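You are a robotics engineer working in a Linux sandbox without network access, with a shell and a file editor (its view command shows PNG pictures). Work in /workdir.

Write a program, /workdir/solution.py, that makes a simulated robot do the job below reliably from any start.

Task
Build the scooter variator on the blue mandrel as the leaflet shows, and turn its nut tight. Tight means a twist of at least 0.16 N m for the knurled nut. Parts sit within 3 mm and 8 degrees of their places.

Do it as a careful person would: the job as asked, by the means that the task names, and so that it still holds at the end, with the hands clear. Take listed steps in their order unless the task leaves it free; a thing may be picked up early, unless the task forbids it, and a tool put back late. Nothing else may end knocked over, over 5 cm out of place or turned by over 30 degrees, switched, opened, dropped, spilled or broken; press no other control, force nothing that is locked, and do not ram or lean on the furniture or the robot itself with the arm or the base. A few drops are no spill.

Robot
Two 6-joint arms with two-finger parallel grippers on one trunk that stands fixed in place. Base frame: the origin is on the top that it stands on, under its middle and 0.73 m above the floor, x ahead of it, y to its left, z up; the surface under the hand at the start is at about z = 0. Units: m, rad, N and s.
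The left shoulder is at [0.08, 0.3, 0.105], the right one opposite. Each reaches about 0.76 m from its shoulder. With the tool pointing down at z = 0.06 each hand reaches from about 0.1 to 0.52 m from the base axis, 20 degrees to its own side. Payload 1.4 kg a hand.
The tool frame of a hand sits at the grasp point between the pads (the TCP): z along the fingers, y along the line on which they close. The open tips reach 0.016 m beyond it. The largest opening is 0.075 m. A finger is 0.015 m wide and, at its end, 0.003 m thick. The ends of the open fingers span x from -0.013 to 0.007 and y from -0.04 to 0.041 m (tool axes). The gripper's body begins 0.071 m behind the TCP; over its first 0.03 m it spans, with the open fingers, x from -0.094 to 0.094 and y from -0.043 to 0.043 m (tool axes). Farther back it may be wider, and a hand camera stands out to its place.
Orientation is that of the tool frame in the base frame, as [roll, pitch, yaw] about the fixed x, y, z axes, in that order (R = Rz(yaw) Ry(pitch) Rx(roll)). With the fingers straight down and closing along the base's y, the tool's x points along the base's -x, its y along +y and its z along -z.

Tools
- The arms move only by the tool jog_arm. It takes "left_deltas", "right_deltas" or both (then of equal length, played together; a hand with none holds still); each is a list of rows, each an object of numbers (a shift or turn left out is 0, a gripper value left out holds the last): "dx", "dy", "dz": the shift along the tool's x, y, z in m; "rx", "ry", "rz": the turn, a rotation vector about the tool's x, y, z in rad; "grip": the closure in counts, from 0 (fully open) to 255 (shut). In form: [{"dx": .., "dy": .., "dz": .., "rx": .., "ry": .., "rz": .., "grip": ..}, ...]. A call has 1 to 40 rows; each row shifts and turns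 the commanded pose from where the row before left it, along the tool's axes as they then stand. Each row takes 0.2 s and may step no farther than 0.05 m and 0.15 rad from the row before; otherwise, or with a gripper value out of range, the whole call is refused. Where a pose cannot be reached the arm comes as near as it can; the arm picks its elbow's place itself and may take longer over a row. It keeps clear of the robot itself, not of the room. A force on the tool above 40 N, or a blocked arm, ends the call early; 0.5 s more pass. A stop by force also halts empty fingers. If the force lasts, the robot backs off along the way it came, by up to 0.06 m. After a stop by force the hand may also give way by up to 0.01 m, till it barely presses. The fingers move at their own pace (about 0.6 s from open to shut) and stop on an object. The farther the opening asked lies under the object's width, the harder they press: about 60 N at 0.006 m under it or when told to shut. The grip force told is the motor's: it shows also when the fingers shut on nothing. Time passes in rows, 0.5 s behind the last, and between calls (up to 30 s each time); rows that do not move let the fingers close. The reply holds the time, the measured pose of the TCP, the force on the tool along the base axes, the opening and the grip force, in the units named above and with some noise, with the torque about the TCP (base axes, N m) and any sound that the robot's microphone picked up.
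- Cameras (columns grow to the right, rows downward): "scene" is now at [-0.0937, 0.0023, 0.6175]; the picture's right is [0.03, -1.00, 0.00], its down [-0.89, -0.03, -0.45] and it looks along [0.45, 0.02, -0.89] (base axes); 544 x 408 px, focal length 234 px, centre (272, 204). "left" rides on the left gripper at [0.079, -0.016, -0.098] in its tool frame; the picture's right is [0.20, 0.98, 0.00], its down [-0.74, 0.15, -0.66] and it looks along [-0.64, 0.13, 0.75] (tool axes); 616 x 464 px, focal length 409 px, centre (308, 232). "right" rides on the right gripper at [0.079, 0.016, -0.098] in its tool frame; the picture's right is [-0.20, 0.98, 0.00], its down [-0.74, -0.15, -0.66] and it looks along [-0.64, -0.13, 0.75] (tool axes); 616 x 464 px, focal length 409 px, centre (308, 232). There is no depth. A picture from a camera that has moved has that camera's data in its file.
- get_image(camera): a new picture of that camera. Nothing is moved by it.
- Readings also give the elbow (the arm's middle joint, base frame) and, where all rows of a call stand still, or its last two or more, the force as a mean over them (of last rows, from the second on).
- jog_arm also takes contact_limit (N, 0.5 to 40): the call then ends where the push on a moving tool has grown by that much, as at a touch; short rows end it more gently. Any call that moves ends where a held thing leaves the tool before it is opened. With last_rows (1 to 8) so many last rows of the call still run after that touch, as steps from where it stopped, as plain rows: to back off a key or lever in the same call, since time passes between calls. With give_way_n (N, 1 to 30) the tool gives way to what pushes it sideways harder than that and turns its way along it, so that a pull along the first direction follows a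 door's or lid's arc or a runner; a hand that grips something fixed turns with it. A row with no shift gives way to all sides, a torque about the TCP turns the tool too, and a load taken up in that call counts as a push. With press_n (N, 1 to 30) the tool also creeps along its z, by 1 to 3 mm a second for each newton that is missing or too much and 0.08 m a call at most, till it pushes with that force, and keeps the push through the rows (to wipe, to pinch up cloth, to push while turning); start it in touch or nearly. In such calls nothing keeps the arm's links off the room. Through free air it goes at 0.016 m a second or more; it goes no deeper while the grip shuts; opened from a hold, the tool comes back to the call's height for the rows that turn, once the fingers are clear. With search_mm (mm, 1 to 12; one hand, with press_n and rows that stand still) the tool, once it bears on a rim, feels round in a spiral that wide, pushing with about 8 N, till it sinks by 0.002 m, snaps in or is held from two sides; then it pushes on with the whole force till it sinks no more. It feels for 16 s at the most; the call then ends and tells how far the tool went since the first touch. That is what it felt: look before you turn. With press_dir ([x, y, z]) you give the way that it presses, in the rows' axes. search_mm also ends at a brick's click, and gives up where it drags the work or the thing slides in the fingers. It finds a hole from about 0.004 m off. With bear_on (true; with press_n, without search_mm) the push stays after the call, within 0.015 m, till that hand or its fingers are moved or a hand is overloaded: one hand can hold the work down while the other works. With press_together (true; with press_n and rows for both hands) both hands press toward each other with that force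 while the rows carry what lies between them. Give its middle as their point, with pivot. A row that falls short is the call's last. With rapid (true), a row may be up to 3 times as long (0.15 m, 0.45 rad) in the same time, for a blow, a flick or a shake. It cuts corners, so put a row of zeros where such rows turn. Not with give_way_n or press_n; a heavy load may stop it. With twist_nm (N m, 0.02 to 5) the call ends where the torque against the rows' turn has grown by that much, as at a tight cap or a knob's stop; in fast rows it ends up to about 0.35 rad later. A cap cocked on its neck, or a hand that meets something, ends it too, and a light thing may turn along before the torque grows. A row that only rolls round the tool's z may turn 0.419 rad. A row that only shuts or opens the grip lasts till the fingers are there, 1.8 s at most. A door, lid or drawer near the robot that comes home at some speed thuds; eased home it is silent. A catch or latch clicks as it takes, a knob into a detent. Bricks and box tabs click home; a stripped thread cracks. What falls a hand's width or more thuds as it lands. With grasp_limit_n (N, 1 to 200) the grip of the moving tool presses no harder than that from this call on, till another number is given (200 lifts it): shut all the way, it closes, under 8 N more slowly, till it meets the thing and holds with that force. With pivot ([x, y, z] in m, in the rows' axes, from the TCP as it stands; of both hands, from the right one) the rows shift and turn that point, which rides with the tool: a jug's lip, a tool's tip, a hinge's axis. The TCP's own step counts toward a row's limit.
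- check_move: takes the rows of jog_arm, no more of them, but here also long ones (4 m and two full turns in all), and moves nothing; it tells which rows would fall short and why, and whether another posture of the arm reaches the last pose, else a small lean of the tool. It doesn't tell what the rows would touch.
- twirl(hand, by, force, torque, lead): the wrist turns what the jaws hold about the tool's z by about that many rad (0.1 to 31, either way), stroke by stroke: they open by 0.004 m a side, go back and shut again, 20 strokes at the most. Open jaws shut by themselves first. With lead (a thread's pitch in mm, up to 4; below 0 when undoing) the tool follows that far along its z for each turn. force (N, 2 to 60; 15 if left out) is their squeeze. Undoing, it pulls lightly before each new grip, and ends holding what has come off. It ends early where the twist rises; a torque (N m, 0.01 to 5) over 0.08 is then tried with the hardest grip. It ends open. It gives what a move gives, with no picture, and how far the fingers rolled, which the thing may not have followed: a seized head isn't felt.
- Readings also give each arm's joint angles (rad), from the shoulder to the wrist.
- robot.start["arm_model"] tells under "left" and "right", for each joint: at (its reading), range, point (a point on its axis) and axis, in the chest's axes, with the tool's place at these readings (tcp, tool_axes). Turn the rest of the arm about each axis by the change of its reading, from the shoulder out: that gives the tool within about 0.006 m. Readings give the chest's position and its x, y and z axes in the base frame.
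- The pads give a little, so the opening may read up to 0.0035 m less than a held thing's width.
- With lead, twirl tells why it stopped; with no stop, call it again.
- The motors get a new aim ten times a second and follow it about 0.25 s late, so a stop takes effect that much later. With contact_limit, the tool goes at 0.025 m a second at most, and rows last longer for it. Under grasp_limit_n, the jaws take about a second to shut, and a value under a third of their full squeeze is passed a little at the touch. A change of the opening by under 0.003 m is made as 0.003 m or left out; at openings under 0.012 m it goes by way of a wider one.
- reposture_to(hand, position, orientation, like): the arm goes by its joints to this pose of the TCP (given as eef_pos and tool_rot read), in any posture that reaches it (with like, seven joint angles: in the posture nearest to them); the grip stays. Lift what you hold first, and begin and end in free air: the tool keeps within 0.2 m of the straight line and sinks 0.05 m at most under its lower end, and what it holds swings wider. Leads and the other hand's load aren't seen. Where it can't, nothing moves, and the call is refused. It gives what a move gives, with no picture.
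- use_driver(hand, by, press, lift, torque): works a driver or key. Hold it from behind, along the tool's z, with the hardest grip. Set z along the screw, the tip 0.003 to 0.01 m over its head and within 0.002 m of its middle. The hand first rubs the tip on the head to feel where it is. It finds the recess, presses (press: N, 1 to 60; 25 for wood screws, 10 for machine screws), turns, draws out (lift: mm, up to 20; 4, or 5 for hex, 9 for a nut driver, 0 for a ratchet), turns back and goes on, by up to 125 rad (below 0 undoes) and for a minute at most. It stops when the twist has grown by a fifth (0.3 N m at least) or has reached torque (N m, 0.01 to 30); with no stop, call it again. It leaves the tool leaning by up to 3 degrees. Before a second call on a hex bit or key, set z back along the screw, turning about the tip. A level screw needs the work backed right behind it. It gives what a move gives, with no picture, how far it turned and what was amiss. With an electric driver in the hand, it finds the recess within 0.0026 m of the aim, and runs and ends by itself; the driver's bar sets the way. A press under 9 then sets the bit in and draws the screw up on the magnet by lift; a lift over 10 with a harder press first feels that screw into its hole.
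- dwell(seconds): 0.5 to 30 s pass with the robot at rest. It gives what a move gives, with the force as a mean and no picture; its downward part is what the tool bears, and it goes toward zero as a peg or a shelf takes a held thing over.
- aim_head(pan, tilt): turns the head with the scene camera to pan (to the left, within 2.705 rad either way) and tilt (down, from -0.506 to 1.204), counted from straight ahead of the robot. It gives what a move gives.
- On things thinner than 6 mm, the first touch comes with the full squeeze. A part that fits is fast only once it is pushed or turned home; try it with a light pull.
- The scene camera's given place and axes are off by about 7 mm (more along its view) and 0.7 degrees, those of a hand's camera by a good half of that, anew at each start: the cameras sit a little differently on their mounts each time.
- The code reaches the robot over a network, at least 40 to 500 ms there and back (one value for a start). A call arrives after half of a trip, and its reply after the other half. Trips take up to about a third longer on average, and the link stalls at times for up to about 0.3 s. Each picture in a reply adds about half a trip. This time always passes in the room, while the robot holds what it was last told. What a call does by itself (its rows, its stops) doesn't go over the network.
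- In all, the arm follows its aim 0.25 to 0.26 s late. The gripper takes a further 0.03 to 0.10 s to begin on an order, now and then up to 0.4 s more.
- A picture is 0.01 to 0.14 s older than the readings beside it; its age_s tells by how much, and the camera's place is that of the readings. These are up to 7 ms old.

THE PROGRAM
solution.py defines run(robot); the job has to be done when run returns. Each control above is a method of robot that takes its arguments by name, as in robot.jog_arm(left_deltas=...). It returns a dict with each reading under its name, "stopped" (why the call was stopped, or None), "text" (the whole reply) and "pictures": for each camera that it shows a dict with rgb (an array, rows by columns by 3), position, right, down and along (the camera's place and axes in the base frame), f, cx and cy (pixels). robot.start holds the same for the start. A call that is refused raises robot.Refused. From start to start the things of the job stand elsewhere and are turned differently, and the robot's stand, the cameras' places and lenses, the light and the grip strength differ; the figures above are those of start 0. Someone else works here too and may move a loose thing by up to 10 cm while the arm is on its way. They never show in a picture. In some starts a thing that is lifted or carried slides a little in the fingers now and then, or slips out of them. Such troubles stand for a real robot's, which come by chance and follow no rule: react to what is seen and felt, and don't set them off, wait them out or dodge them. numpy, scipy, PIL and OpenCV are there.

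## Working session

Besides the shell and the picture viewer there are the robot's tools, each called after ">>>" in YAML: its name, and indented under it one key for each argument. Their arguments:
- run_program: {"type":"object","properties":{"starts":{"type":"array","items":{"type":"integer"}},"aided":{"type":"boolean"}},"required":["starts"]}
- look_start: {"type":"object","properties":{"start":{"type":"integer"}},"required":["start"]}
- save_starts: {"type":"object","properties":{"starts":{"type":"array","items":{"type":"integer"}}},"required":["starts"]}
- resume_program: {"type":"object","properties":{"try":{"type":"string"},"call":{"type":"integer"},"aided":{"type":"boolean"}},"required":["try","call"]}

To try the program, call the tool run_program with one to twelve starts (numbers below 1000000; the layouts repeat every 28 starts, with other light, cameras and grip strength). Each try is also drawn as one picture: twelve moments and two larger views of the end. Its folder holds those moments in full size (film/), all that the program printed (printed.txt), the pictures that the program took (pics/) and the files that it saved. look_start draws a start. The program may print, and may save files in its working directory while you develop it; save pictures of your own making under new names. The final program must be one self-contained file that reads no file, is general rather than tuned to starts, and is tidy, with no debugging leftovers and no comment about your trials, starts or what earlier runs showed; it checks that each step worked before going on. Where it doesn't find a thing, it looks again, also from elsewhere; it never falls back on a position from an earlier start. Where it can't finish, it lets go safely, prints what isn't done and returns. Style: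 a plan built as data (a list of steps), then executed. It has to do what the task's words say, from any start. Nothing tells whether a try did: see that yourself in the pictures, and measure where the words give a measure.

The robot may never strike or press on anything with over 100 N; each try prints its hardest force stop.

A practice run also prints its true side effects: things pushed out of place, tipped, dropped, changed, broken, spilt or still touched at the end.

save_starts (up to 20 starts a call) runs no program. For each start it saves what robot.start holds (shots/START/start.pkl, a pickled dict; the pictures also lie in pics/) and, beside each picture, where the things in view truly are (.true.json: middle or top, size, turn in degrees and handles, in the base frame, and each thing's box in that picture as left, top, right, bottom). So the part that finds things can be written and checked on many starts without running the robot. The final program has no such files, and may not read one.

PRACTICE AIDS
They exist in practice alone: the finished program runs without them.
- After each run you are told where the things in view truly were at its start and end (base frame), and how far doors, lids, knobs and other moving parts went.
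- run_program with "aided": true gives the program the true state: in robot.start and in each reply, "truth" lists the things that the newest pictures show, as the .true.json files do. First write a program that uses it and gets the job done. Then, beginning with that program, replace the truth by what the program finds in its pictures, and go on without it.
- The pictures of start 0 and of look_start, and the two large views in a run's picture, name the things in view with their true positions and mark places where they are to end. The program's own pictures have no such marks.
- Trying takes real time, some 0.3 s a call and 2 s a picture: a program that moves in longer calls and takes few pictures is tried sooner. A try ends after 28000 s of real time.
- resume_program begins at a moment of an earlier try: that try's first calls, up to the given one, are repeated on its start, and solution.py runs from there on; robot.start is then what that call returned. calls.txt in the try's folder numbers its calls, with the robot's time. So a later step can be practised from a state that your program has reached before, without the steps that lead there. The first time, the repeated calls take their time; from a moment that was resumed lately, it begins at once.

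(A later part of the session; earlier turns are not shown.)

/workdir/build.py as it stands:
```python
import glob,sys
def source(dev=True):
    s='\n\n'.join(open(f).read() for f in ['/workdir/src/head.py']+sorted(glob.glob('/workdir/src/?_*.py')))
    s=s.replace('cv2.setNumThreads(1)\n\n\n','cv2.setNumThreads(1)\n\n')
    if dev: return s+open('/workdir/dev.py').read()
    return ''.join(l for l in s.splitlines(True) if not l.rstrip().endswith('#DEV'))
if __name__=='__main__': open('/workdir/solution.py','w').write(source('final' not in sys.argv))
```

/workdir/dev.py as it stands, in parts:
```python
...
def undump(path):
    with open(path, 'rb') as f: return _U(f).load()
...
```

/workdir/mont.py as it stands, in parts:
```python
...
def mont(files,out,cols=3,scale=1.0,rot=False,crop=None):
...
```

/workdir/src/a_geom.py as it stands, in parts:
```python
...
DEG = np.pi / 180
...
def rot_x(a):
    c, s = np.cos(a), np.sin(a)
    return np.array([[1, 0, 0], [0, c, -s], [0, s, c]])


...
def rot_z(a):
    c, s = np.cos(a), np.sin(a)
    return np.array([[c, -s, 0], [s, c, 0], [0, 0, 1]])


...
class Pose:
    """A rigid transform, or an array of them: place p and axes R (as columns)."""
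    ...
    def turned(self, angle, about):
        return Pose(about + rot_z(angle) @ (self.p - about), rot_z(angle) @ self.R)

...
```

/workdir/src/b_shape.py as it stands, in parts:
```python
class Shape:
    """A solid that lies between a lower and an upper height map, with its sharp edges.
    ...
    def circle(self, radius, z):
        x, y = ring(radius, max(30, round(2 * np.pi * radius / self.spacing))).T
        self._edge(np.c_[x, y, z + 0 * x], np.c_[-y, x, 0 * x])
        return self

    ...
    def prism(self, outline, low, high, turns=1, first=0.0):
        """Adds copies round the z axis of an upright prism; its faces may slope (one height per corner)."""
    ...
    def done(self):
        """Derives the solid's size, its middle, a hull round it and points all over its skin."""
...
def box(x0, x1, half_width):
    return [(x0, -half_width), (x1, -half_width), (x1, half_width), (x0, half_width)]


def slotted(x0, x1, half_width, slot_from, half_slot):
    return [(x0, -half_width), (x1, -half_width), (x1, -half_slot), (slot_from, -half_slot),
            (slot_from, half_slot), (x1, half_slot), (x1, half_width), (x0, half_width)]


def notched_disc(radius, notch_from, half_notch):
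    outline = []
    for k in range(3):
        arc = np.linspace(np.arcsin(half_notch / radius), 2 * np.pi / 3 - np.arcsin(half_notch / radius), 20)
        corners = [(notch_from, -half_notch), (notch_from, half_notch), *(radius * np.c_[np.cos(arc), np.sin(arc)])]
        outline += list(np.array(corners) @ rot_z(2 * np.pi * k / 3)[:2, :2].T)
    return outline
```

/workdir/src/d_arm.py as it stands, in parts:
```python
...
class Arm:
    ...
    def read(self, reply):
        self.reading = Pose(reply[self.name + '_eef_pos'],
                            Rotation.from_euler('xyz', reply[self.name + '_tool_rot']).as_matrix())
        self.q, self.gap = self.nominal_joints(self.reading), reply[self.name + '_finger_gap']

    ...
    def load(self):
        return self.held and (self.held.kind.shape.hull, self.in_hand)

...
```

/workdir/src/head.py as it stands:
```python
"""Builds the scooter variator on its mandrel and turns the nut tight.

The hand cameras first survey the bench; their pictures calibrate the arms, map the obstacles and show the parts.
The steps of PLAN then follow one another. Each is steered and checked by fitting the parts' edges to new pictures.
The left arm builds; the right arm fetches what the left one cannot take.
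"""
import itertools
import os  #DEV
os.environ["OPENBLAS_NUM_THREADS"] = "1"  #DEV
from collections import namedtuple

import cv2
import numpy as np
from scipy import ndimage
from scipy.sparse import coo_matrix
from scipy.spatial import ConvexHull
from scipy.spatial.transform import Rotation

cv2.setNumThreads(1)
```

```bash
cd /workdir; cat src/e_view.py src/f_calib.py z_survey.py 2>/dev/null || cat src/z_survey.py
```

```text
# ---------------------------------------------------------------- pictures

def camera_pose(picture):
    axes = np.c_[picture['right'], picture['down'], picture['along']]
    return Pose(picture['position'], Rotation.from_matrix(axes).as_matrix())


class View:
    """A picture with the true pose of its camera; a hand's picture also knows the arm's readings."""

    def __init__(self, picture, arm=None):
        self.rgb, self.f = np.asarray(picture['rgb'], np.uint8), picture['f']
        self.centre = np.array([picture['cx'], picture['cy']]) - 0.5
        self.size = np.array(self.rgb.shape[1::-1])
        self.camera, self.arm = camera_pose(picture), arm
        if arm:
            self.q, self.gap = arm.nominal_joints(self.camera @ arm.given_mount.inv()), arm.gap
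            self.place(arm.pose(self.q))

    def place(self, tool):
        self.tool, self.camera = tool, tool @ self.arm.mount

    def project(self, points):
        local = (points - self.camera.p) @ self.camera.R
        return self.f * local[..., :2] / np.maximum(local[..., 2:], 0.01) + self.centre

    def rays(self, pixels):
        """Unit rays through these pixels, in the camera's axes."""
        return unit(np.c_[(pixels - self.centre) / self.f, np.ones(len(pixels))])

    def fingers(self):
        """The hulls of the fingers with their poses; one finger is the mirror image of the other."""
        return [(hull, self.tool @ Pose([0, side * self.gap / 2, 0], np.diag([1, side, 1])))
                for side in (1, -1) for hull in (FINGER_TIP, FINGER)] if self.arm else []

    def shows(self, points, margin=0.7 * MM):
        """Tells which points lie in the picture and are not behind the fingers."""
        pixels = self.project(points)
        seen = (pixels > 3).all(1) & (pixels < self.size * [1, 0.82 if self.arm else 1] - 4).all(1)
        for hull, pose in self.fingers():
            seen &= ~hull.hides(pose.inv()(points), pose.inv()(self.camera.p), margin)
        return seen

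    def clear_pixels(self):
        """A mask of the pixels that show nothing of the hand."""
        mask = np.ones(self.rgb.shape[:2], np.uint8)
        for hull, pose in self.fingers():
            cv2.fillConvexPoly(mask, cv2.convexHull(self.project(pose(hull.corners)).astype(np.int32)), 0)
            mask[int(0.84 * self.size[1]):] = 0
        return cv2.erode(mask, np.ones((21, 21)))
# ---------------------------------------------------------------- calibration

def features(view):
    grey = cv2.GaussianBlur(cv2.cvtColor(view.rgb, cv2.COLOR_RGB2GRAY), (0, 0), 0.9)
    keys, marks = cv2.SIFT_create(900, contrastThreshold=0.01).detectAndCompute(
        cv2.createCLAHE(3, (4, 4)).apply(grey), view.clear_pixels())
    if len(keys) < 2:
        return None
    rays = view.rays(np.array([key.pt for key in keys]) - 0.25)
    return rays, np.sqrt(marks / marks.sum(1, keepdims=True)), np.array([key.size for key in keys])


def matched_features(views):
    """Rows of: the two views' numbers, the ray in each of them, and the feature's size."""
    found = [(number, seen) for number, seen in enumerate(map(features, views)) if seen]
    rows = []
    for (i, (rays_i, marks_i, size_i)), (j, (rays_j, marks_j, size_j)) in itertools.combinations(found, 2):
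        likeness = marks_i @ marks_j.T
        best = likeness.argmax(1)
        second, first = np.partition(likeness, -2, axis=1)[:, -2:].T
        a = np.flatnonzero((likeness.argmax(0)[best] == np.arange(len(best))) & (1 - first < 0.6 * (1 - second)))
        b = best[a]
        rows.append(np.c_[0 * a + i, 0 * a + j, rays_i[a], rays_j[b], np.maximum(size_i[a], size_j[b])])
    return np.concatenate(rows)


def ray_miss(origin_a, ray_a, origin_b, ray_b):
    """The angle by which two rays miss each other, and whether they meet well in front of their cameras."""
    normal, between = np.cross(ray_a, ray_b), origin_b - origin_a
    spread = norm(normal) + 1e-9
    far_a, far_b = ((np.cross(between, ray) * normal).sum(1) / spread ** 2 for ray in (ray_b, ray_a))
    sound = (np.minimum(far_a, far_b) > 0.08) & (np.maximum(far_a, far_b) < 1.3) & (spread > 0.08)
    return (between * normal).sum(1) / spread / (np.hypot(far_a, far_b) + 1e-9), sound


def calibrate(arms, views):
    """Finds the joint offsets and camera mounts under which the rays to common features meet.

    The unknowns are, for each arm, six offsets, the mount's twist and a shift, and for each view the joints' backlash.
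    """
    matches = matched_features(views)
    pair, size = matches[:, :2].astype(int), matches[:, 8]
    spread = np.r_[np.tile([4, 6, 6, 60, 40, 40, 4, 4, 4, 7, 7, 7, 2, 2, 2], len(arms)),
                   np.tile([3, 2, 2, 3, 3, 4], len(views))] * 1e-3
    values = np.zeros(len(spread))
    owns = [np.r_[15 * arms.index(view.arm) + np.arange(15), 15 * len(arms) + 6 * k + np.arange(6)]
            for k, view in enumerate(views)]

    def camera(view, own):
        arm = view.arm
        arm.offsets, arm.mount = own[:6], arm.given_mount.nudged(own[6:12])
        arm.shift = own[12:15] + arm.nominal(arm.first_joints).p - arm.nominal(arm.first_joints + own[:6]).p
        view.place(arm.pose(view.q + own[15:]))
        return view.camera

    for turn in range(22):
        if turn % 7 == 0:
            by_unknown = np.zeros((6 * len(views), len(values)))
            for k, (view, own) in enumerate(zip(views, owns)):
                now = camera(view, values[own])
                by_unknown[6 * k:6 * k + 6, own] = np.transpose(
                    [camera(view, values[own] + 1e-5 * step) - now for step in np.eye(21)]) / 1e-5
        cameras = Pose.stack([camera(view, values[own]) for view, own in zip(views, owns)])
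        lines = [part for end, rays in ((0, matches[:, 2:5]), (1, matches[:, 5:8]))
                 for part in (cameras.p[pair[:, end]], np.einsum('nij,nj->ni', cameras.R[pair[:, end]], rays))]
        miss, sound = ray_miss(*lines)
        by_camera = []
        for k, step in itertools.product(range(4), 1e-6 * np.eye(3)):
            moved = lines[k] + (np.cross(step, lines[k]) if k % 2 else step)
            by_camera.append((ray_miss(*lines[:k], moved, *lines[k + 1:])[0] - miss) / 1e-6)
        scale = max(0.0008, 0.05 * 0.7 ** turn) * np.maximum(1, size / 5)
        weight = sound / (1 + (miss / scale / 1.5) ** 2) / scale / 2
        columns = (6 * pair[:, :, None] + np.arange(6)).ravel()
        slopes = coo_matrix(((np.transpose(by_camera) * weight[:, None]).ravel(),
                             (np.repeat(np.arange(len(miss)), 12), columns)), (len(miss), 6 * len(views))).tocsr()
        values -= np.linalg.solve(by_unknown.T @ (slopes.T @ slopes).toarray() @ by_unknown + np.diag(spread ** -2),
                                  by_unknown.T @ (slopes.T @ (miss * weight)) + values / spread ** 2)
    for view, own in zip(views, owns):
        camera(view, values[own])
    return int((sound & (abs(miss) < 2 * scale)).sum())
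def column(foot, top, radius):
    return np.array([[x + centre[0], y + centre[1], centre[2]]
                     for centre in np.linspace(foot, top, int(norm(np.subtract(top, foot)) / 0.012) + 2)
                     for x, y in ring(radius, int(radius / 0.002))])


ROBOT_BODY = np.r_[column((0.007, 0, 0.004), (0.007, 0, 0.012), 0.056), column((0.007, 0, 0), (-0.16, 0, 0.6), 0.032),
                   column((0.06, 0.3, 0), (0.06, 0.3, 0.14), 0.05), column((0.06, -0.3, 0), (0.06, -0.3, 0.14), 0.05)]


def unknown_bench(middle):
    """Obstacle points that cover whatever may stand on the bench, for moves before it has been seen."""
    x, y = np.mgrid[-0.1:0.8:0.025, -0.9:0.9:0.025].reshape(2, -1)
    return np.r_[ROBOT_BODY, np.c_[x, y, np.maximum(np.interp(x, (0.45, 0.55), (0.15, 0.3)),
                                                    np.interp(middle - y, (0.38, 0.46), (0.15, 0.24)))]]


def survey_joints(arm, target, roll, obstacles):
    """The steepest safe view of a place on the bench, with the camera rolled to about this side."""
    options = sorted(itertools.product(range(0, 46, 9), range(-135, 181, 45), range(-150, 151, 20), (0.35, 0.42, 0.3)),
                     key=lambda option: option[0] + 0.1 * abs(option[2] - roll) + 200 * abs(option[3] - 0.35))
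    for tilt, heading, turn, height in options:
        q = arm.viewpoint(target, height / np.cos(tilt * DEG), heading * DEG, tilt * DEG, turn * DEG)
        if arm.leeway(q) > 0.03 and arm.clearance(q, 0.0, obstacles) > 20 * MM:
            return q
    return None


def survey_stops(arm, middle, obstacles):
    """Steep views of the arm's share of the bench, and slanted ones that bring every joint into play."""
    targets = [np.array([x, y, 0]) for x in (0.08, 0.24, 0.39, 0.53) for y in middle + np.linspace(-0.33, 0.3, 5)]
    targets = [p for p in targets if 0.12 < norm(p - arm.base) < 0.6 and p[1] * arm.side > -0.16]
    stops = [survey_joints(arm, p, 100 * (-1) ** k, obstacles) for k, p in enumerate(targets)]
    if targets:
        heading = bearing(np.mean(targets, 0) - arm.base)
        for radius, lean, swing, tip, roll in ((0.2, 15, 0, 0, 0), (0.3, 30, -20, -25, 10), (0.3, 30, 20, 25, -10),
                                               (0.33, 55, -15, 10, 75), (0.33, 55, 15, -10, -75), (0.2, 20, 0, 30, 50)):
            q = arm.posture(heading, radius, 0.23, lean * DEG) + np.array([swing, 0, 0, 0, tip, roll]) * DEG
            if arm.leeway(q) > 0.03 and arm.clearance(q, 0.0, obstacles) > 20 * MM:
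                stops.append(q)
    return [q for q in stops if q is not None]


def run(robot):
    arms = [Arm(robot, 'left'), Arm(robot, 'right')]
    scene = View(robot.start['pictures']['scene'])
    middle = scene.camera(scene.rays(scene.centre[None])[0] * 0.7)[1]
    for t in robot.start.get('truth') or []:
        if 'mandrel' in t['name']: middle = t['centre'][1]
    obstacles = unknown_bench(middle)
    views = []
    for arm in arms:
        arm.rise()
        arm.grip(0)
        arm.park(obstacles)
    for arm in arms:
        stops = survey_stops(arm, middle, obstacles)
        while stops:
            q = stops.pop(int(np.argmin([abs(q - arm.q).max() for q in stops])))
            try:
                arm.travel(q, obstacles)
                e = q - arm.q
                views.append(arm.look())
                note('stop', arm.name, q, e * 1e3, arm.lag * 1e3)
            except Trouble as trouble:
                print(trouble)
        arm.park(obstacles)
    views.append(View(robot.get_image(camera='scene')['pictures']['scene']))
    dump('survey', (arms, views))
    for arm in arms:
        for k in range(3):
            goal = arm.pose(arm.posture(arm.side * (-.3 + .2 * k), .3, .22, .6))
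            arm.travel(arm.joints(goal), ROBOT_BODY)
            for d in ((0, 0, 0), (0, 0, -.03), (.002, 0, 0), (0, -.002, 0), (-.001, .001, .001), (0, 0, .03)):
                goal = goal.shifted(d)
                es = []
                for i in range(4):
                    arm.go_straight(goal)
                    es.append(norm((goal - arm.pose())[:3]) * 1e3)
                note('fine', arm.name, d, np.array(es), (goal - arm.pose())[3:] * 1e3, np.diff(arm.lag, axis=0)[0] * 500)
```

```bash
cd /workdir; cat g2.py g3.py g4.py g5.py g6.py geo.py mont.py | cut -c1-260; cat shots/0/pics/*scene*.true.json | head -c 5000; ls shots/0/pics runs/008_start0 runs/008_start0/pics | head -80
```

```text
from geo import *
def sliding(rb=12.5,rh=17,zh=31.5,zf=13,ri=44,ro=46.5,zw=30.5,zr0=10,zr1=12.5,hw=8.2,w0=17,w1=25,r1=29,p0=35,p1=43,pt=1.5,zp=47,rf=54,z1=24):
    s=Shape(57).turned((rb,0,zh),(rh-1,.7,zh),(rh,1,zh-1),(rh,1,zf),(ri,zr0*.77,zf),(ri,zr0*.77,zw),(ro,zr0*.83,zw),(ro,zr0*.83,zr1),(rf,zr0,zr1))
    a=np.pi/6-np.arcsin(hw/ri);x,y=ri*np.cos(a),ri*np.sin(a)
    s.prism([(2*hw,0),(x,-y),(ri,0),(x,y)],zf,np.array([w0,w1-(w1-w0)*(ri-x)/(ri-2*hw),w1,w1-(w1-w0)*(ri-x)/(ri-2*hw)]),6)
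    s.prism(box(r1,ri-.5,hw),zf,np.array([zf+.01,z1,z1,zf+.01]),6,np.pi/6)
    return s.prism(box(p0,p1,pt),zf,zp,3)
par=dict(rb=12.5,rh=17,zh=31.5,zf=13,ri=44,ro=46.5,zw=30.5,zr0=10,zr1=12.5,hw=8.2,w0=17,w1=25,r1=29,p0=35,p1=43,pt=1.5,zp=47,rf=54,z1=24)
es=[P5[0],P5[1]]+P6[17:21]

par.update(zh=32,ri=43,ro=45.5,r1=32,zr1=12.2,zr0=9,zf=12.2,w0=21.4,w1=21.6,rb=12.2,rh=17,p0=36,p1=44,pt=1.8,zp=47)
po=Pose([.237,.26,.001],rot_z(np.radians(27)))
sh,po=fitshape(es,sliding,par,[],po,yaw=True,zfree=True,Rs=(10,8,6,4))
sh,po=fitshape(es,sliding,par,[k for k in par if k not in ("rf","zp")],po,yaw=True,zfree=True,Rs=(4,4,3,3,2,2,2,1.5,1.5))
from geo import *
def crop(e,X,n=90,o=155):
    im=e['pic']['rgb'][::-1,::-1,::-1];u=(np.array([615,463])-proj(cam(e),X)).astype(int).clip(0,[615,463]);c=im[max(0,u[1]-n):u[1]+n,max(0,u[0]-n):u[0]+n];c=(255*(c/np.percentile(c,99.7)).clip(0,1)**.7).astype(np.uint8);return cv2.resize(c,None,fx=o/n,fy=o/n,
def ramp(rb=7.1,rh=13,z0=6,z1=8.5,r=41.5,n0=31,nh=6.5):
    return Shape(44).turned((rb,z0,18),(rh,z0,18)).prism(notched_disc(r,n0,nh),z0,z1)
def ring(rb=7.2,r=12,h=34,c=.8): return Shape(18).turned((rb,0,h),(r-c,0,h),(r,c,h-c))
if __name__=='__main__':
    par=dict(rb=7.1,rh=13,z0=6,z1=8.5,r=41.5,n0=31,nh=6.5);es=[P6[11],P6[13],P5[15]]
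    for yaw in (24,):
        sh,po=fitshape(es,ramp,par,list(par),Pose([.359,-.176,.001],rot_z(np.radians(yaw))),yaw=True,Rs=(10,8,6,4,3,3,2,2,1.5,1.5))
    ims=[over(e,sh,po,zoom=310) for e in es]
    print([ (t['name'],t['centre'],t['yaw']) for t in P5[21]['truth'] or [] if 'nut' in t['name']])
    mont(ims+[crop(P5[i],[.116,-.116,.008],45) for i in (16,17,18,19,20)]+[crop(P5[i],[.361,0,.008],30) for i in (6,7,8,9)],'v/m.png',4)
from g3 import *
def slide(hw=9.5,fw=6,zs=8,s0=-.5,sw=2.2,x0=-6,x1=6):
    return Shape(13).prism(slotted(x0,x1,hw,s0,sw),zs,17).prism(slotted(x0,x1,fw,s0,sw),0,zs)
par=dict(hw=9.5,fw=6,zs=8,s0=-.5,sw=2.2,x0=-6,x1=6);ims=[]
def coarse(es,sh,p,yaws):
    best=None
    for yaw in yaws:
        po=Pose(p,rot_z(np.radians(yaw)));sc=0
        for e in es:
            C=cam(e);pts,tg=sh.outline(po.inv()(C[0]));uv=proj(C,po(pts));t2=proj(C,po(pts+1e-4*tg))-uv;nr=unit(t2[:,::-1]*[1,-1]);sc+=targets(e,uv,nr,4)[1].mean()
        if best is None or sc>best[0]: best=sc,po
    return best[1]
for es,p,yaw in (([P5[i] for i in (16,17,20)],[.116,-.116,.001],-112),([P5[i] for i in (6,7,9)],[.361,0,.001],108)):
    po=Pose(p,rot_z(np.radians(yaw)));sh,po=fitshape(es,slide,par,[],po,yaw=True,Rs=(8,6,4,3))
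    sh,po=fitshape(es,slide,par,list(par)[:-1],po,yaw=True,Rs=(4,4,3,3,2,2,1.5,1.5));ims+=[over(e,sh,po,zoom=310) for e in es]
es=[P5[i] for i in (15,21,22)];par=dict(rb=6,r=16,h=14,c=.8)
import json
p=[t for f in ('scene','left','right') for t in json.load(open(f'shots/0/pics/000_{f}.true.json'))['things'] if 'knurl' in t['name']][0]['centre'];print(p)
sh,po=fitshape(es,ring,par,['rb','r','c'],Pose([p[0],p[1],.001]),Rs=(10,8,6,4,3,3,2,2,1.5));ims+=[over(e,sh,po,zoom=310) for e in es]
es=[P5[i] for i in (1,2,3)];par=dict(rb=7.2,r=12,h=34,c=1)
sh,po=fitshape(es,ring,par,['rb','r','c'],Pose([.347,.294,.001]),Rs=(10,8,6,4,3,3,2,2,1.5));ims+=[over(e,sh,po,zoom=310) for e in es]
mont(ims,'v/m.png',6)
from geo import *
from cal0 import A,given
def own(h):
    mc,mR=given(h);m=A[h]['m'];return mc+m[:3],exp(m[3:])@mR
FING=np.array([[6,0,14],[2,0,16],[-7,0,14],[6,3,14],[-7,3,14],[-50,0,-35],[-90,0,-60],[-90,20,-60],[6,0,-60],[6,25,-60]],float)
def draw(im,C,V,z=1,col=(255,0,255)):
    u=(proj(C,V)+.5)*z-.5
    for k,p in enumerate(u):
        if np.abs(p).max()<5000: cv2.circle(im,tuple(np.round(p).astype(int)),2,col,-1)
    return im
if __name__=='__main__':
    ims=[]
    for i in (24,25,26,28):
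        e=P5[i];g=e['o']['right_finger_gap'];print(g)
        im=(255*(e['pic']['rgb'][...,::-1]/255)**.5).astype(np.uint8)
        for s in (1,-1): draw(im,own('right'),(FING*[1,s,1]+[0,s*g*500,0])*MM)
        for x in range(0,616,50): cv2.line(im,(x,0),(x,6),(0,255,0));cv2.putText(im,str(x),(x,18),0,.35,(0,255,0))
        for y in range(50,464,50): cv2.line(im,(0,y),(6,y),(0,255,0));cv2.putText(im,str(y),(8,y+4),0,.35,(0,255,0))
        ims.append(im)
    mont(ims,'v/m.png',2,1.3)
from geo import *
from scipy.spatial import ConvexHull
def block(x0,x1,y0,y1,z0,z1): return [(x,y,z) for x in (x0,x1) for y in (y0,y1) for z in (z0,z1)]
def drum(r,z0,z1): return [(-44+r*np.cos(a),r*np.sin(a),z) for a in np.arange(8)*np.pi/4+np.pi/8 for z in (z0,z1)]
TIP=block(-7,6.5,0,2,15,15.5)+block(-23,6.5,0,4,0,.1)
FING=block(-23,6.5,0,4,0,.1)+block(-80,6.5,1.5,23,-52,-51.9)+block(-92,6.5,2,25,-71,-62)
BODY=[block(-96,8,-50,50,-100,-71),drum(38,-200,-100),block(70,112,-4,38,-135,-90),block(0,80,-10,30,-135,-95)]
ims=[]
for i in (1,3,5,7,9):
    T=tool(P6[i]);T=Pose(*T);e=P6[i+1];C=cam(e);g=P6[i]['o']['right_finger_gap']*500
    im=(255*(e['pic']['rgb'][...,::-1]/255)**.5).astype(np.uint8)
    for V in [np.array(F)*[1,s,1]+[0,s*g,0] for F in (TIP,FING) for s in (1,-1)]+BODY:
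        u=proj(C,T(np.array(V)*MM));cv2.polylines(im,[cv2.convexHull(np.round(u).astype(np.int32))],True,(255,0,255),1)
    ims.append(im[::-1,::-1])
mont(ims,'v/m.png',3,1)
from cal0 import cam,tool,proj,rect
from pics import *
for f in ('head','a_geom','b_shape'): exec(open(f'/workdir/src/{f}.py').read())
from scipy.optimize import least_squares
P5=load('runs/005_start0');P6=load('runs/006_start0')
def over(e,sh,pose,C=None,zoom=3,pad=12):
    C=C or e.get('C') or cam(e);pts,_=sh.outline(pose.inv()(C[0]));uv=proj(C,pose(pts));lo=np.maximum(uv.min(0)-pad,0).astype(int);hi=np.minimum(uv.max(0)+pad,[616,464]).astype(int)
    im=e['pic']['rgb'][lo[1]:hi[1],lo[0]:hi[0],::-1];im=(255*(im/max(120,np.percentile(im,99.5))).clip(0,1)**.75).astype(np.uint8);z=zoom if zoom<20 else zoom/max(im.shape[:2]);im=cv2.resize(im,None,fx=z,fy=z,interpolation=cv2.INTER_CUBIC)
    for u in (uv-lo+.5)*z-.5: cv2.circle(im,tuple(np.round(u*4).astype(int)),3,(255,0,255),-1,cv2.LINE_AA,2)
    return im[::-1,::-1].copy()
def targets(e,uv,n,R):
    if 'g' not in e: e['g']=cv2.GaussianBlur(np.log(e['pic']['rgb'].astype(np.float32)+20),(0,0),.6)
    t=np.arange(-R-.5,R+.6,.25);P=(uv[:,None]+t[:,None]*n[:,None]).astype(np.float32);v=cv2.remap(e['g'],P[...,0].copy(),P[...,1].copy(),cv2.INTER_CUBIC)
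    g=np.linalg.norm(v[:,4:]-v[:,:-4],axis=-1);t=t[2:-2];pk=np.zeros_like(g,bool);pk[:,1:-1]=(g[:,1:-1]>g[:,:-2])&(g[:,1:-1]>=g[:,2:])
    s=pk*g/(g+.06)*np.exp(-(t/R*1.3)**2);k=s.argmax(1);return t[k],(s.max(1)>.3)*s.max(1)*(uv>2).all(1)*(uv<[613,461]).all(1)
def fitshape(es,make,par,free,pose,yaw=False,Rs=(8,6,4,3,2,2,1.5,1.5),zfree=True):
    par=dict(par);n=len(es);x=np.zeros(len(free)+4+3*n);Cs=[cam(e) for e in es]
    for it,R in enumerate(Rs):
        sh=make(**par);rows=[];rs=[];shs=[make(**{**par,k:par[k]+1e-3}) for k in free]
        for i,e in enumerate(es):
            C=(Cs[i][0]+x[len(free)+4+3*i:][:3],Cs[i][1]);e['C']=C;eye=pose.inv()(C[0]);pts,tg=sh.outline(eye);X=pose(pts);uv=proj(C,X);t2=proj(C,pose(pts+1e-4*tg))-uv;nr=unit(t2[:,::-1]*[1,-1])
            t,w=targets(e,uv,nr,R);w=w/(1+(t/R*2)**2);J=np.zeros((len(t),len(x)));d=lambda X2:((proj(C,X2)-uv)*nr).sum(1)
            for k,s2 in enumerate(shs):
                s2.hides=lambda p,e_:np.zeros(len(p),bool);p2,_=s2.outline(eye);from scipy.spatial import cKDTree;dd,j=cKDTree(p2).query(pts);J[:,k]=d(pose(p2[j]))/1e-3*(dd<1e-5)*(it>1)
            for k in range(3): J[:,len(free)+k]=d(X+1e-6*np.eye(3)[k])/1e-6;J[:,len(free)+4+3*i+k]=-J[:,len(free)+k]
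            J[:,len(free)+3]=d(pose.nudged(np.r_[0,0,0,0,0,1e-5])(pts))/1e-5*yaw;rows.append(J*np.sqrt(w)[:,None]);rs.append(t*np.sqrt(w))
        J=np.vstack(rows);r=np.concatenate(rs);pw=np.r_[np.ones(len(free))*.2,1,1,1 if zfree else 1e12,1,np.full(3*n,1/.001**2)];x[:len(free)+4]=0
        dx=np.linalg.solve(J.T@J+np.diag(pw),J.T@r-pw*x);x+=dx
        for k,f in enumerate(free): par[f]=round(float(par[f]+dx[k]),2)
        pose=pose.nudged(np.r_[dx[len(free):][:3],0,0,dx[len(free)+3]])
    print(par,(pose.p*1000).round(1),round(np.degrees(pose.yaw),1),(x[len(free)+4:]*1000).round(1),'rms',r.std().round(2))
    return make(**par),pose
import sys,cv2,numpy as np
def mont(files,out,cols=3,scale=1.0,rot=False,crop=None):
    ims=[]
    for f in files:
        im=cv2.imread(f) if isinstance(f,str) else f
        if crop: im=im[crop[1]:crop[3],crop[0]:crop[2]]
        if rot: im=im[::-1,::-1]
        im=cv2.resize(im,None,fx=scale,fy=scale,interpolation=cv2.INTER_CUBIC if scale>1 else cv2.INTER_AREA)
        if isinstance(f,str): cv2.putText(im,f.split('/')[-1][:-4],(4,16),0,0.5,(0,255,255),1)
        ims.append(im)
    h=max(i.shape[0] for i in ims);w=max(i.shape[1] for i in ims)
    ims=[np.pad(i,((0,h-i.shape[0]),(0,w-i.shape[1]),(0,0))) for i in ims]
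    while len(ims)%cols: ims.append(np.zeros_like(ims[0]))
    cv2.imwrite(out,np.vstack([np.hstack(ims[i:i+cols]) for i in range(0,len(ims),cols)]))
if __name__=='__main__':
    import argparse
    a=argparse.ArgumentParser();a.add_argument('f',nargs='+');a.add_argument('-c',type=int,default=3);a.add_argument('-s',type=float,default=1);a.add_argument('-r',action='store_true');a.add_argument('-o',default='v/m.png');a.add_argument('-k',type=int,nargs=4
    a=a.parse_args();mont(a.f,a.o,a.c,a.s,a.r,a.k)
{"time_s": 0.0, "things": [{"name": "blue mandrel", "centre": [0.275, 0.045, 0.065], "size": [0.11, 0.11, 0.13], "yaw": -90.0, "tilt": 0, "foot_top_z": [0.0, 0.13], "box": [246, 160, 283, 204]}, {"name": "finned fixed pulley", "centre": [0.402, 0.12, 0.036], "size": [0.108, 0.108, 0.021], "yaw": -93.0, "tilt": 0, "foot_top_z": [0.025, 0.046], "box": [226, 134, 260, 162]}, {"name": "brass shim", "centre": [0.25, 0.141, 0.017], "size": [0.024, 0.024, 0.004], "yaw": -88.0, "tilt": 0, "foot_top_z": [0.015, 0.019], "box": [228, 187, 236, 195]}, {"name": "steel boss", "centre": [0.347, 0.294, 0.017], "size": [0.024, 0.024, 0.034], "yaw": -45.0, "tilt": 0, "foot_top_z": [0.0, 0.034], "box": [182, 156, 193, 169]}, {"name": "sliding pulley", "centre": [0.237, 0.26, 0.024], "size": [0.108, 0.108, 0.047], "yaw": -3.0, "tilt": 0, "foot_top_z": [0.0, 0.047], "box": [174, 176, 211, 211]}, {"name": "orange roller", "centre": [0.42, -0.02, 0.01], "size": [0.02, 0.015, 0.02], "yaw": 79.0, "tilt": 0, "foot_top_z": [0.0, 0.02], "box": [284, 145, 290, 153]}, {"name": "orange roller", "centre": [0.016, -0.137, 0.01], "size": [0.02, 0.015, 0.02], "yaw": 27.0, "tilt": 0, "foot_top_z": [0.0, 0.02], "box": [327, 272, 336, 281]}, {"name": "orange roller", "centre": [0.27, -0.094, 0.01], "size": [0.02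, 0.015, 0.02], "yaw": 146.0, "tilt": 0, "foot_top_z": [0.0, 0.02], "box": [307, 185, 315, 193]}, {"name": "orange roller", "centre": [0.076, -0.026, 0.01], "size": [0.02, 0.015, 0.02], "yaw": 45.0, "tilt": 0, "foot_top_z": [0.0, 0.02], "box": [283, 247, 292, 256]}, {"name": "orange roller", "centre": [0.117, -0.163, 0.01], "size": [0.02, 0.015, 0.02], "yaw": 153.0, "tilt": 0, "foot_top_z": [0.0, 0.02], "box": [334, 234, 342, 243]}, {"name": "orange roller", "centre": [0.281, -0.038, 0.01], "size": [0.02, 0.015, 0.02], "yaw": 26.0, "tilt": 0, "foot_top_z": [0.0, 0.02], "box": [289, 181, 296, 189]}, {"name": "gold ramp plate", "centre": [0.359, -0.176, 0.009], "size": [0.083, 0.082, 0.018], "yaw": 114.0, "tilt": 0, "foot_top_z": [0.0, 0.018], "box": [323, 156, 349, 178]}, {"name": "white slide", "centre": [0.361, 0.0, 0.009], "size": [0.012, 0.019, 0.017], "yaw": 108.0, "tilt": 0, "foot_top_z": [0.0, 0.017], "box": [278, 160, 283, 167]}, {"name": "white slide", "centre": [0.116, -0.116, 0.009], "size": [0.012, 0.019, 0.017], "yaw": -112.0, "tilt": 0, "foot_top_z": [0.0, 0.017], "box": [318, 234, 325, 242]}, {"name": "white slide", "centre": [0.448, 0.03, 0.009], "size": [0.012, 0.019, 0.017], "yaw": -6.0, "tilt": 0, "foot_top_z": [0.0, 0.017], "box": [269, 139, 275, 145]}, {"name": "dark spacer", "centre": [0.153, -0.017, 0.005], "size": [0.026, 0.026, 0.01], "yaw": 89.0, "tilt": 0, "foot_top_z": [0.0, 0.01], "box": [280, 220, 289, 230]}]}runs/008_start0:
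cal.pkl
calls.txt
film
film.png
notes.txt
pics
printed.txt
solution.py
survey.pkl
texts.txt

runs/008_start0/pics:
000_left.json
000_left.png
000_right.json
000_right.png
000_scene.json
000_scene.png
013_left.json
013_left.png
017_left.json
017_left.png
021_left.json
021_left.png
024_left.json
024_left.png
028_left.json
028_left.png
031_left.json
031_left.png
035_left.json
035_left.png
038_left.json
038_left.png
042_left.json
042_left.png
045_left.json
045_left.png
049_left.json
049_left.png
052_left.json
052_left.png
056_left.json
056_left.png
059_left.json
059_left.png
063_left.json
063_left.png
067_left.json
067_left.png
072_left.json
072_left.png
078_right.json
078_right.png
082_right.json
082_right.png
086_right.json
086_right.png
089_right.json
089_right.png
093_right.json
093_right.png
096_right.json
096_right.png
100_right.json
100_right.png
103_right.json
103_right.png
107_right.json
107_right.png
111_right.json
111_right.png
114_right.json
114_right.png
118_right.json
118_right.png
121_right.json
121_right.png
124_right.json
```

View /workdir/start0/pics/000_scene.png

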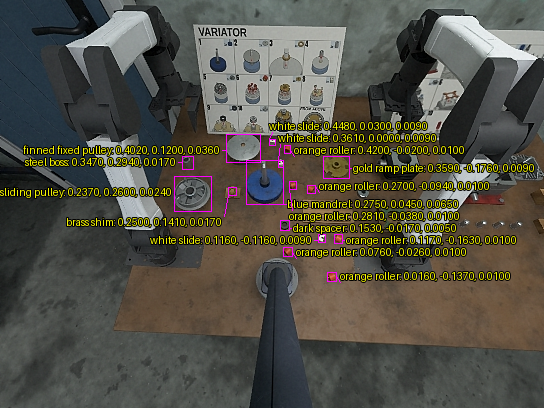

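```bash
cd /workdir; python - <<'E'
from mont import *
import glob
f=sorted(glob.glob('runs/008_start0/pics/*_left.png'))[1:]+sorted(glob.glob('runs/008_start0/pics/*_right.png'))[1:]
print(len(f));mont(f[::3][:12],'v/m.png',4,.75)
E
```

```text
31
```

View /workdir/v/m.png

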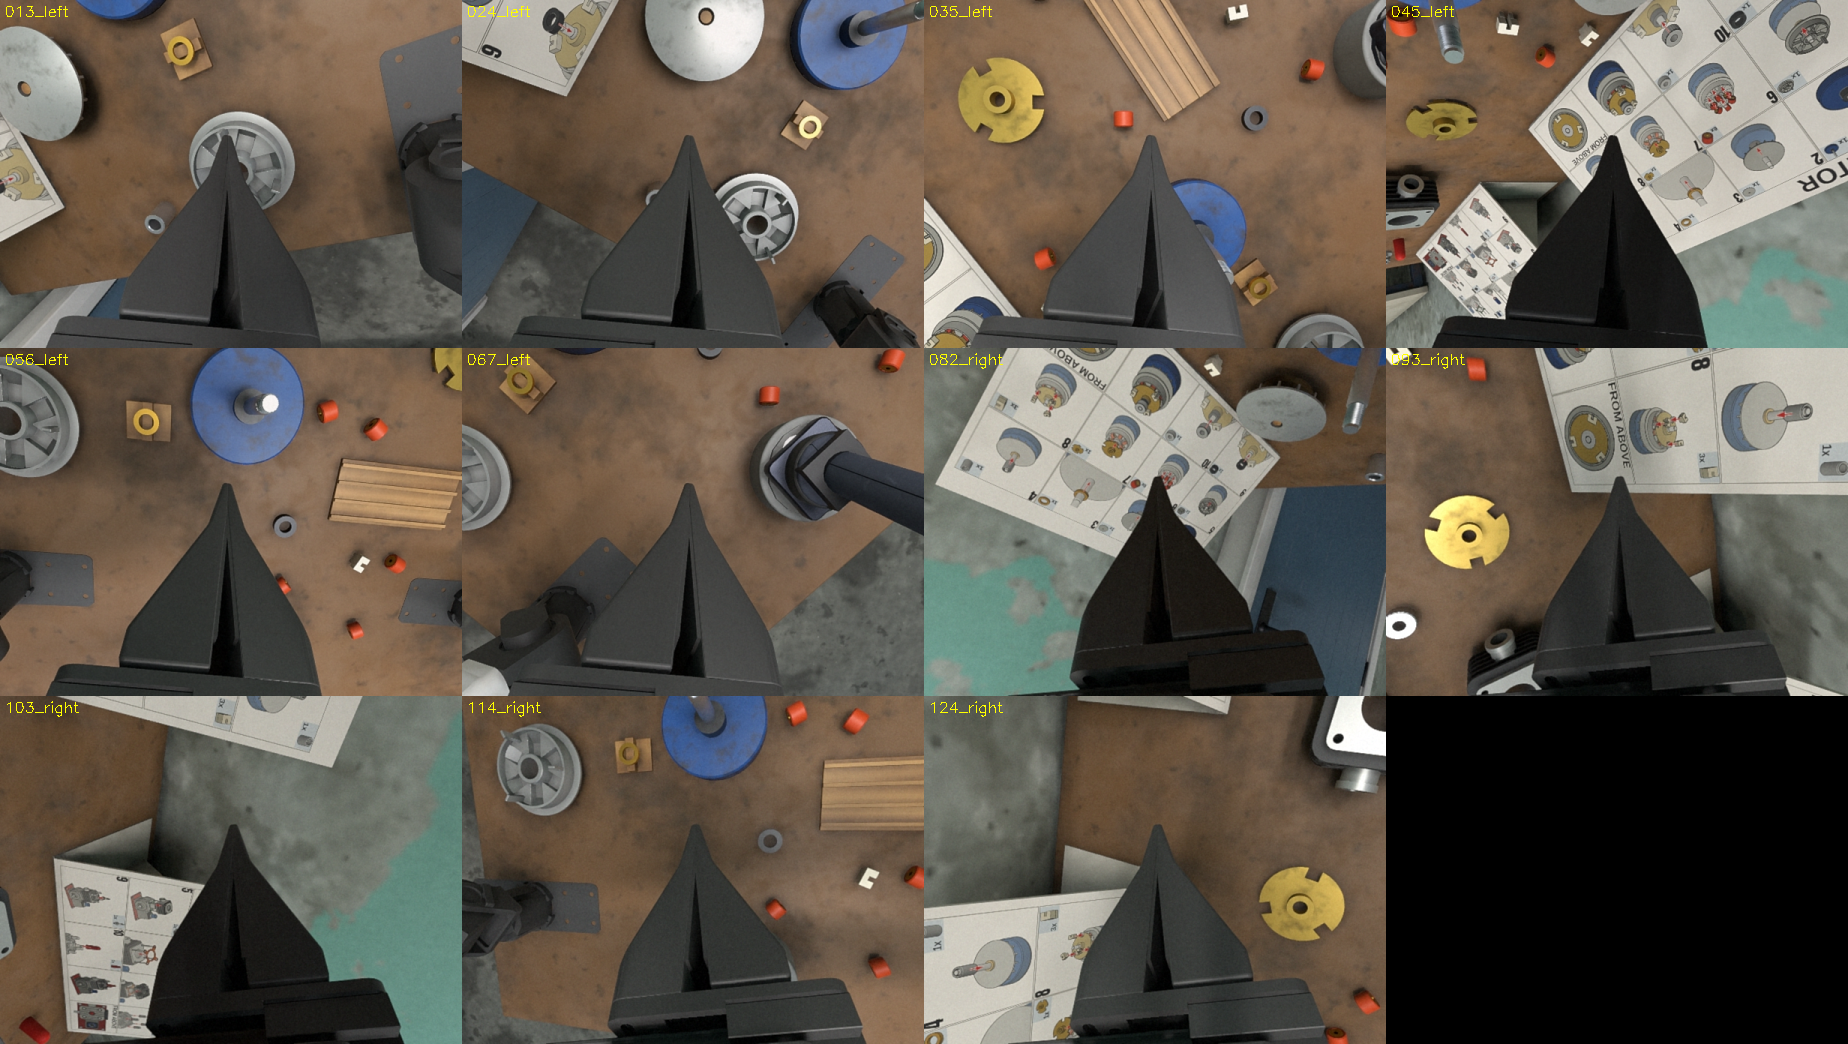

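```bash
cd /workdir; cat > src/c_kinds.py <<'E'
# ---------------------------------------------------------------- the parts

def tube(bore, radius, height, chamfer):
    return Shape(int(radius) + 2).turned((bore, 0, height), (radius - chamfer, 0, height),
                                         (radius, chamfer, height - chamfer)).done()


SHAPES = dict(
    mandrel=Shape(57).turned((0, 0, 130), (5.9, 0, 130), (5.9, 0, 109.5), (7, 0, 109.5), (7, 0, 43), (15, 0, 43),
                             (15, 0, 25), (53, 0, 25), (55, 0, 23)).done(),
    fixed=Shape(56).turned((7.3, 9, 21), (12, 9, 21), (54, 9.3, 11.7)).done(),
    shim=tube(7.4, 12, 4, 0.1), boss=tube(7.2, 12, 34, 0.8),
    sliding=Shape(56).turned((12.2, 0, 32), (16, 0.8, 32), (17, 1, 31), (17, 1, 12.5), (43, 6.6, 12.5), (43, 6.6, 30.7),
                             (45.5, 7.2, 30.7), (45.5, 7.2, 12.3), (54, 9, 12.3))
    .prism([(16.2, 0), (40.6, -14.1), (43, 0), (40.6, 14.1)], 12.5, 22, 6)
    .prism(box(32, 42.5, 8.1), 12.5, np.array([12.6, 24, 24, 12.6]), 6, 30 * DEG)
    .prism(box(36, 44, 1.75), 12.5, 47, 3).done(),
    roller=Shape(12).turned((4, 0, 15), (10, 0, 15)).done(),
    ramp=Shape(43).turned((7.1, 5, 18), (13, 5, 18)).prism(notched_disc(41.4, 29.5, 6.8), 5, 7.5).circle(13, 7.5).done(),
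    slide=Shape(13).prism(slotted(-6, 6, 9.25, -0.5, 2.1), 8, 17).prism(slotted(-6, 6, 5.8, -0.5, 2.1), 0, 8).done(),
    spacer=tube(7.5, 13, 10, 0.3), nut=tube(6, 16, 14, 0.8))
E
cat > off.py <<'E'
import build,json,glob,time,sys
exec(build.source())
from mont import mont
STARTS=[0,2,5,8,9,11,13,15,17,22,23,27]
def truth(k):
    out=[]
    for f in ('scene','left','right'):
        for t in json.load(open(f'shots/{k}/pics/000_{f}.true.json'))['things']:
            if not any(t['name']==o['name'] and t['centre']==o['centre'] for o in out): out.append(t)
    return out
def cal(k): return undump(f'runs/008_start{k}/cal.pkl')
KEY={'blue mandrel':'mandrel','finned fixed pulley':'fixed','brass shim':'shim','steel boss':'boss','sliding pulley':'sliding','orange roller':'roller','gold ramp plate':'ramp','white slide':'slide','dark spacer':'spacer','knurled nut':'nut'}
def true_pose(t):
    k=KEY[t['name']];c=np.array(t['centre']);y=t['yaw']*DEG;z=t['foot_top_z']
    if k=='roller' and z[1]-z[0]>.017: return Pose(c,rot_z(y)@rot_x(np.pi/2))@Pose([0,0,-.0075])
    return Pose([c[0],c[1],z[0]],rot_z(y+(30*DEG if k in('sliding','ramp') else 0)))
E
python - <<'E'
exec(open('off.py').read())
print({k:(len(s.points),len(s.skin)) for k,s in SHAPES.items()})
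names=set()
for k in range(28):
    T=truth(k);names|={t['name'] for t in T}
    print(k,len(T),[n for n in KEY if n not in [t['name'] for t in T]],end='; ')
print(names)
for k in (9,8): print([ (t['centre'],t['size'],t['yaw'],t['tilt'],t['foot_top_z']) for t in truth(k) if 'roller' in t['name']])
E
```

```text
{'mandrel': (652, 2924), 'fixed': (362, 1534), 'shim': (438, 726), 'boss': (424, 2156), 'sliding': (2173, 3976), 'roller': (200, 872), 'ramp': (573, 1542), 'slide': (448, 934), 'spacer': (464, 1108), 'nut': (520, 1664)}
0 16 ['knurled nut']; 1 16 ['knurled nut']; 2 16 ['brass shim', 'steel boss']; 3 16 ['white slide']; 4 16 ['brass shim']; 5 16 ['knurled nut']; 6 16 ['knurled nut']; 7 16 ['knurled nut']; 8 16 ['knurled nut']; 9 16 ['brass shim']; 10 16 ['knurled nut']; 11 16 []; 12 16 ['steel boss']; 13 16 ['knurled nut']; 14 16 ['brass shim']; 15 16 ['knurled nut']; 16 16 ['brass shim', 'white slide']; 17 16 ['knurled nut']; 18 16 []; 19 16 ['brass shim']; 20 16 ['knurled nut']; 21 16 ['knurled nut']; 22 16 ['knurled nut']; 23 16 ['brass shim']; 24 16 ['knurled nut']; 25 16 ['knurled nut']; 26 16 ['brass shim']; 27 16 []; {'knurled nut', 'orange roller', 'black finned cylinder', 'dome nut', 'roller rack', 'gold ramp plate', 'reed valve rest', 'shim rest', 'gasket rest', 'black reed valve', 'blue mandrel', 'steel boss', 'white slide', 'pulley rest', 'dark spacer', 'silver cylinder head', 'green base gasket', 'finned fixed pulley', 'sliding pulley', 'brass shim'}
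[([0.145, 0.302, 0.01], [0.02, 0.015, 0.02], 126.0, 0, [0.0, 0.02]), ([0.297, 0.01, 0.008], [0.02, 0.015, 0.02], 39.0, 90, [0.0, 0.015]), ([0.241, 0.15, 0.01], [0.02, 0.015, 0.02], -24.0, 0, [0.0, 0.02]), ([0.2, 0.118, 0.01], [0.02, 0.015, 0.02], 158.0, 0, [0.0, 0.02]), ([0.172, -0.035, 0.01], [0.02, 0.015, 0.02], -92.0, 0, [0.0, 0.02]), ([0.17, 0.199, 0.01], [0.02, 0.015, 0.02], 116.0, 0, [0.0, 0.02])]
[([0.375, -0.154, 0.01], [0.02, 0.015, 0.02], 45.0, 0, [0.0, 0.02]), ([0.365, -0.05, 0.01], [0.02, 0.015, 0.02], 155.0, 0, [0.0, 0.02]), ([0.412, -0.065, 0.01], [0.02, 0.015, 0.02], -53.0, 0, [0.0, 0.02]), ([0.377, 0.062, 0.01], [0.02, 0.015, 0.02], 89.0, 0, [0.0, 0.02]), ([0.26, -0.074, 0.01], [0.02, 0.015, 0.02], 30.0, 0, [0.0, 0.02]), ([0.18, -0.156, 0.018], [0.02, 0.015, 0.02], -37.0, 0, [0.008, 0.028])]
```

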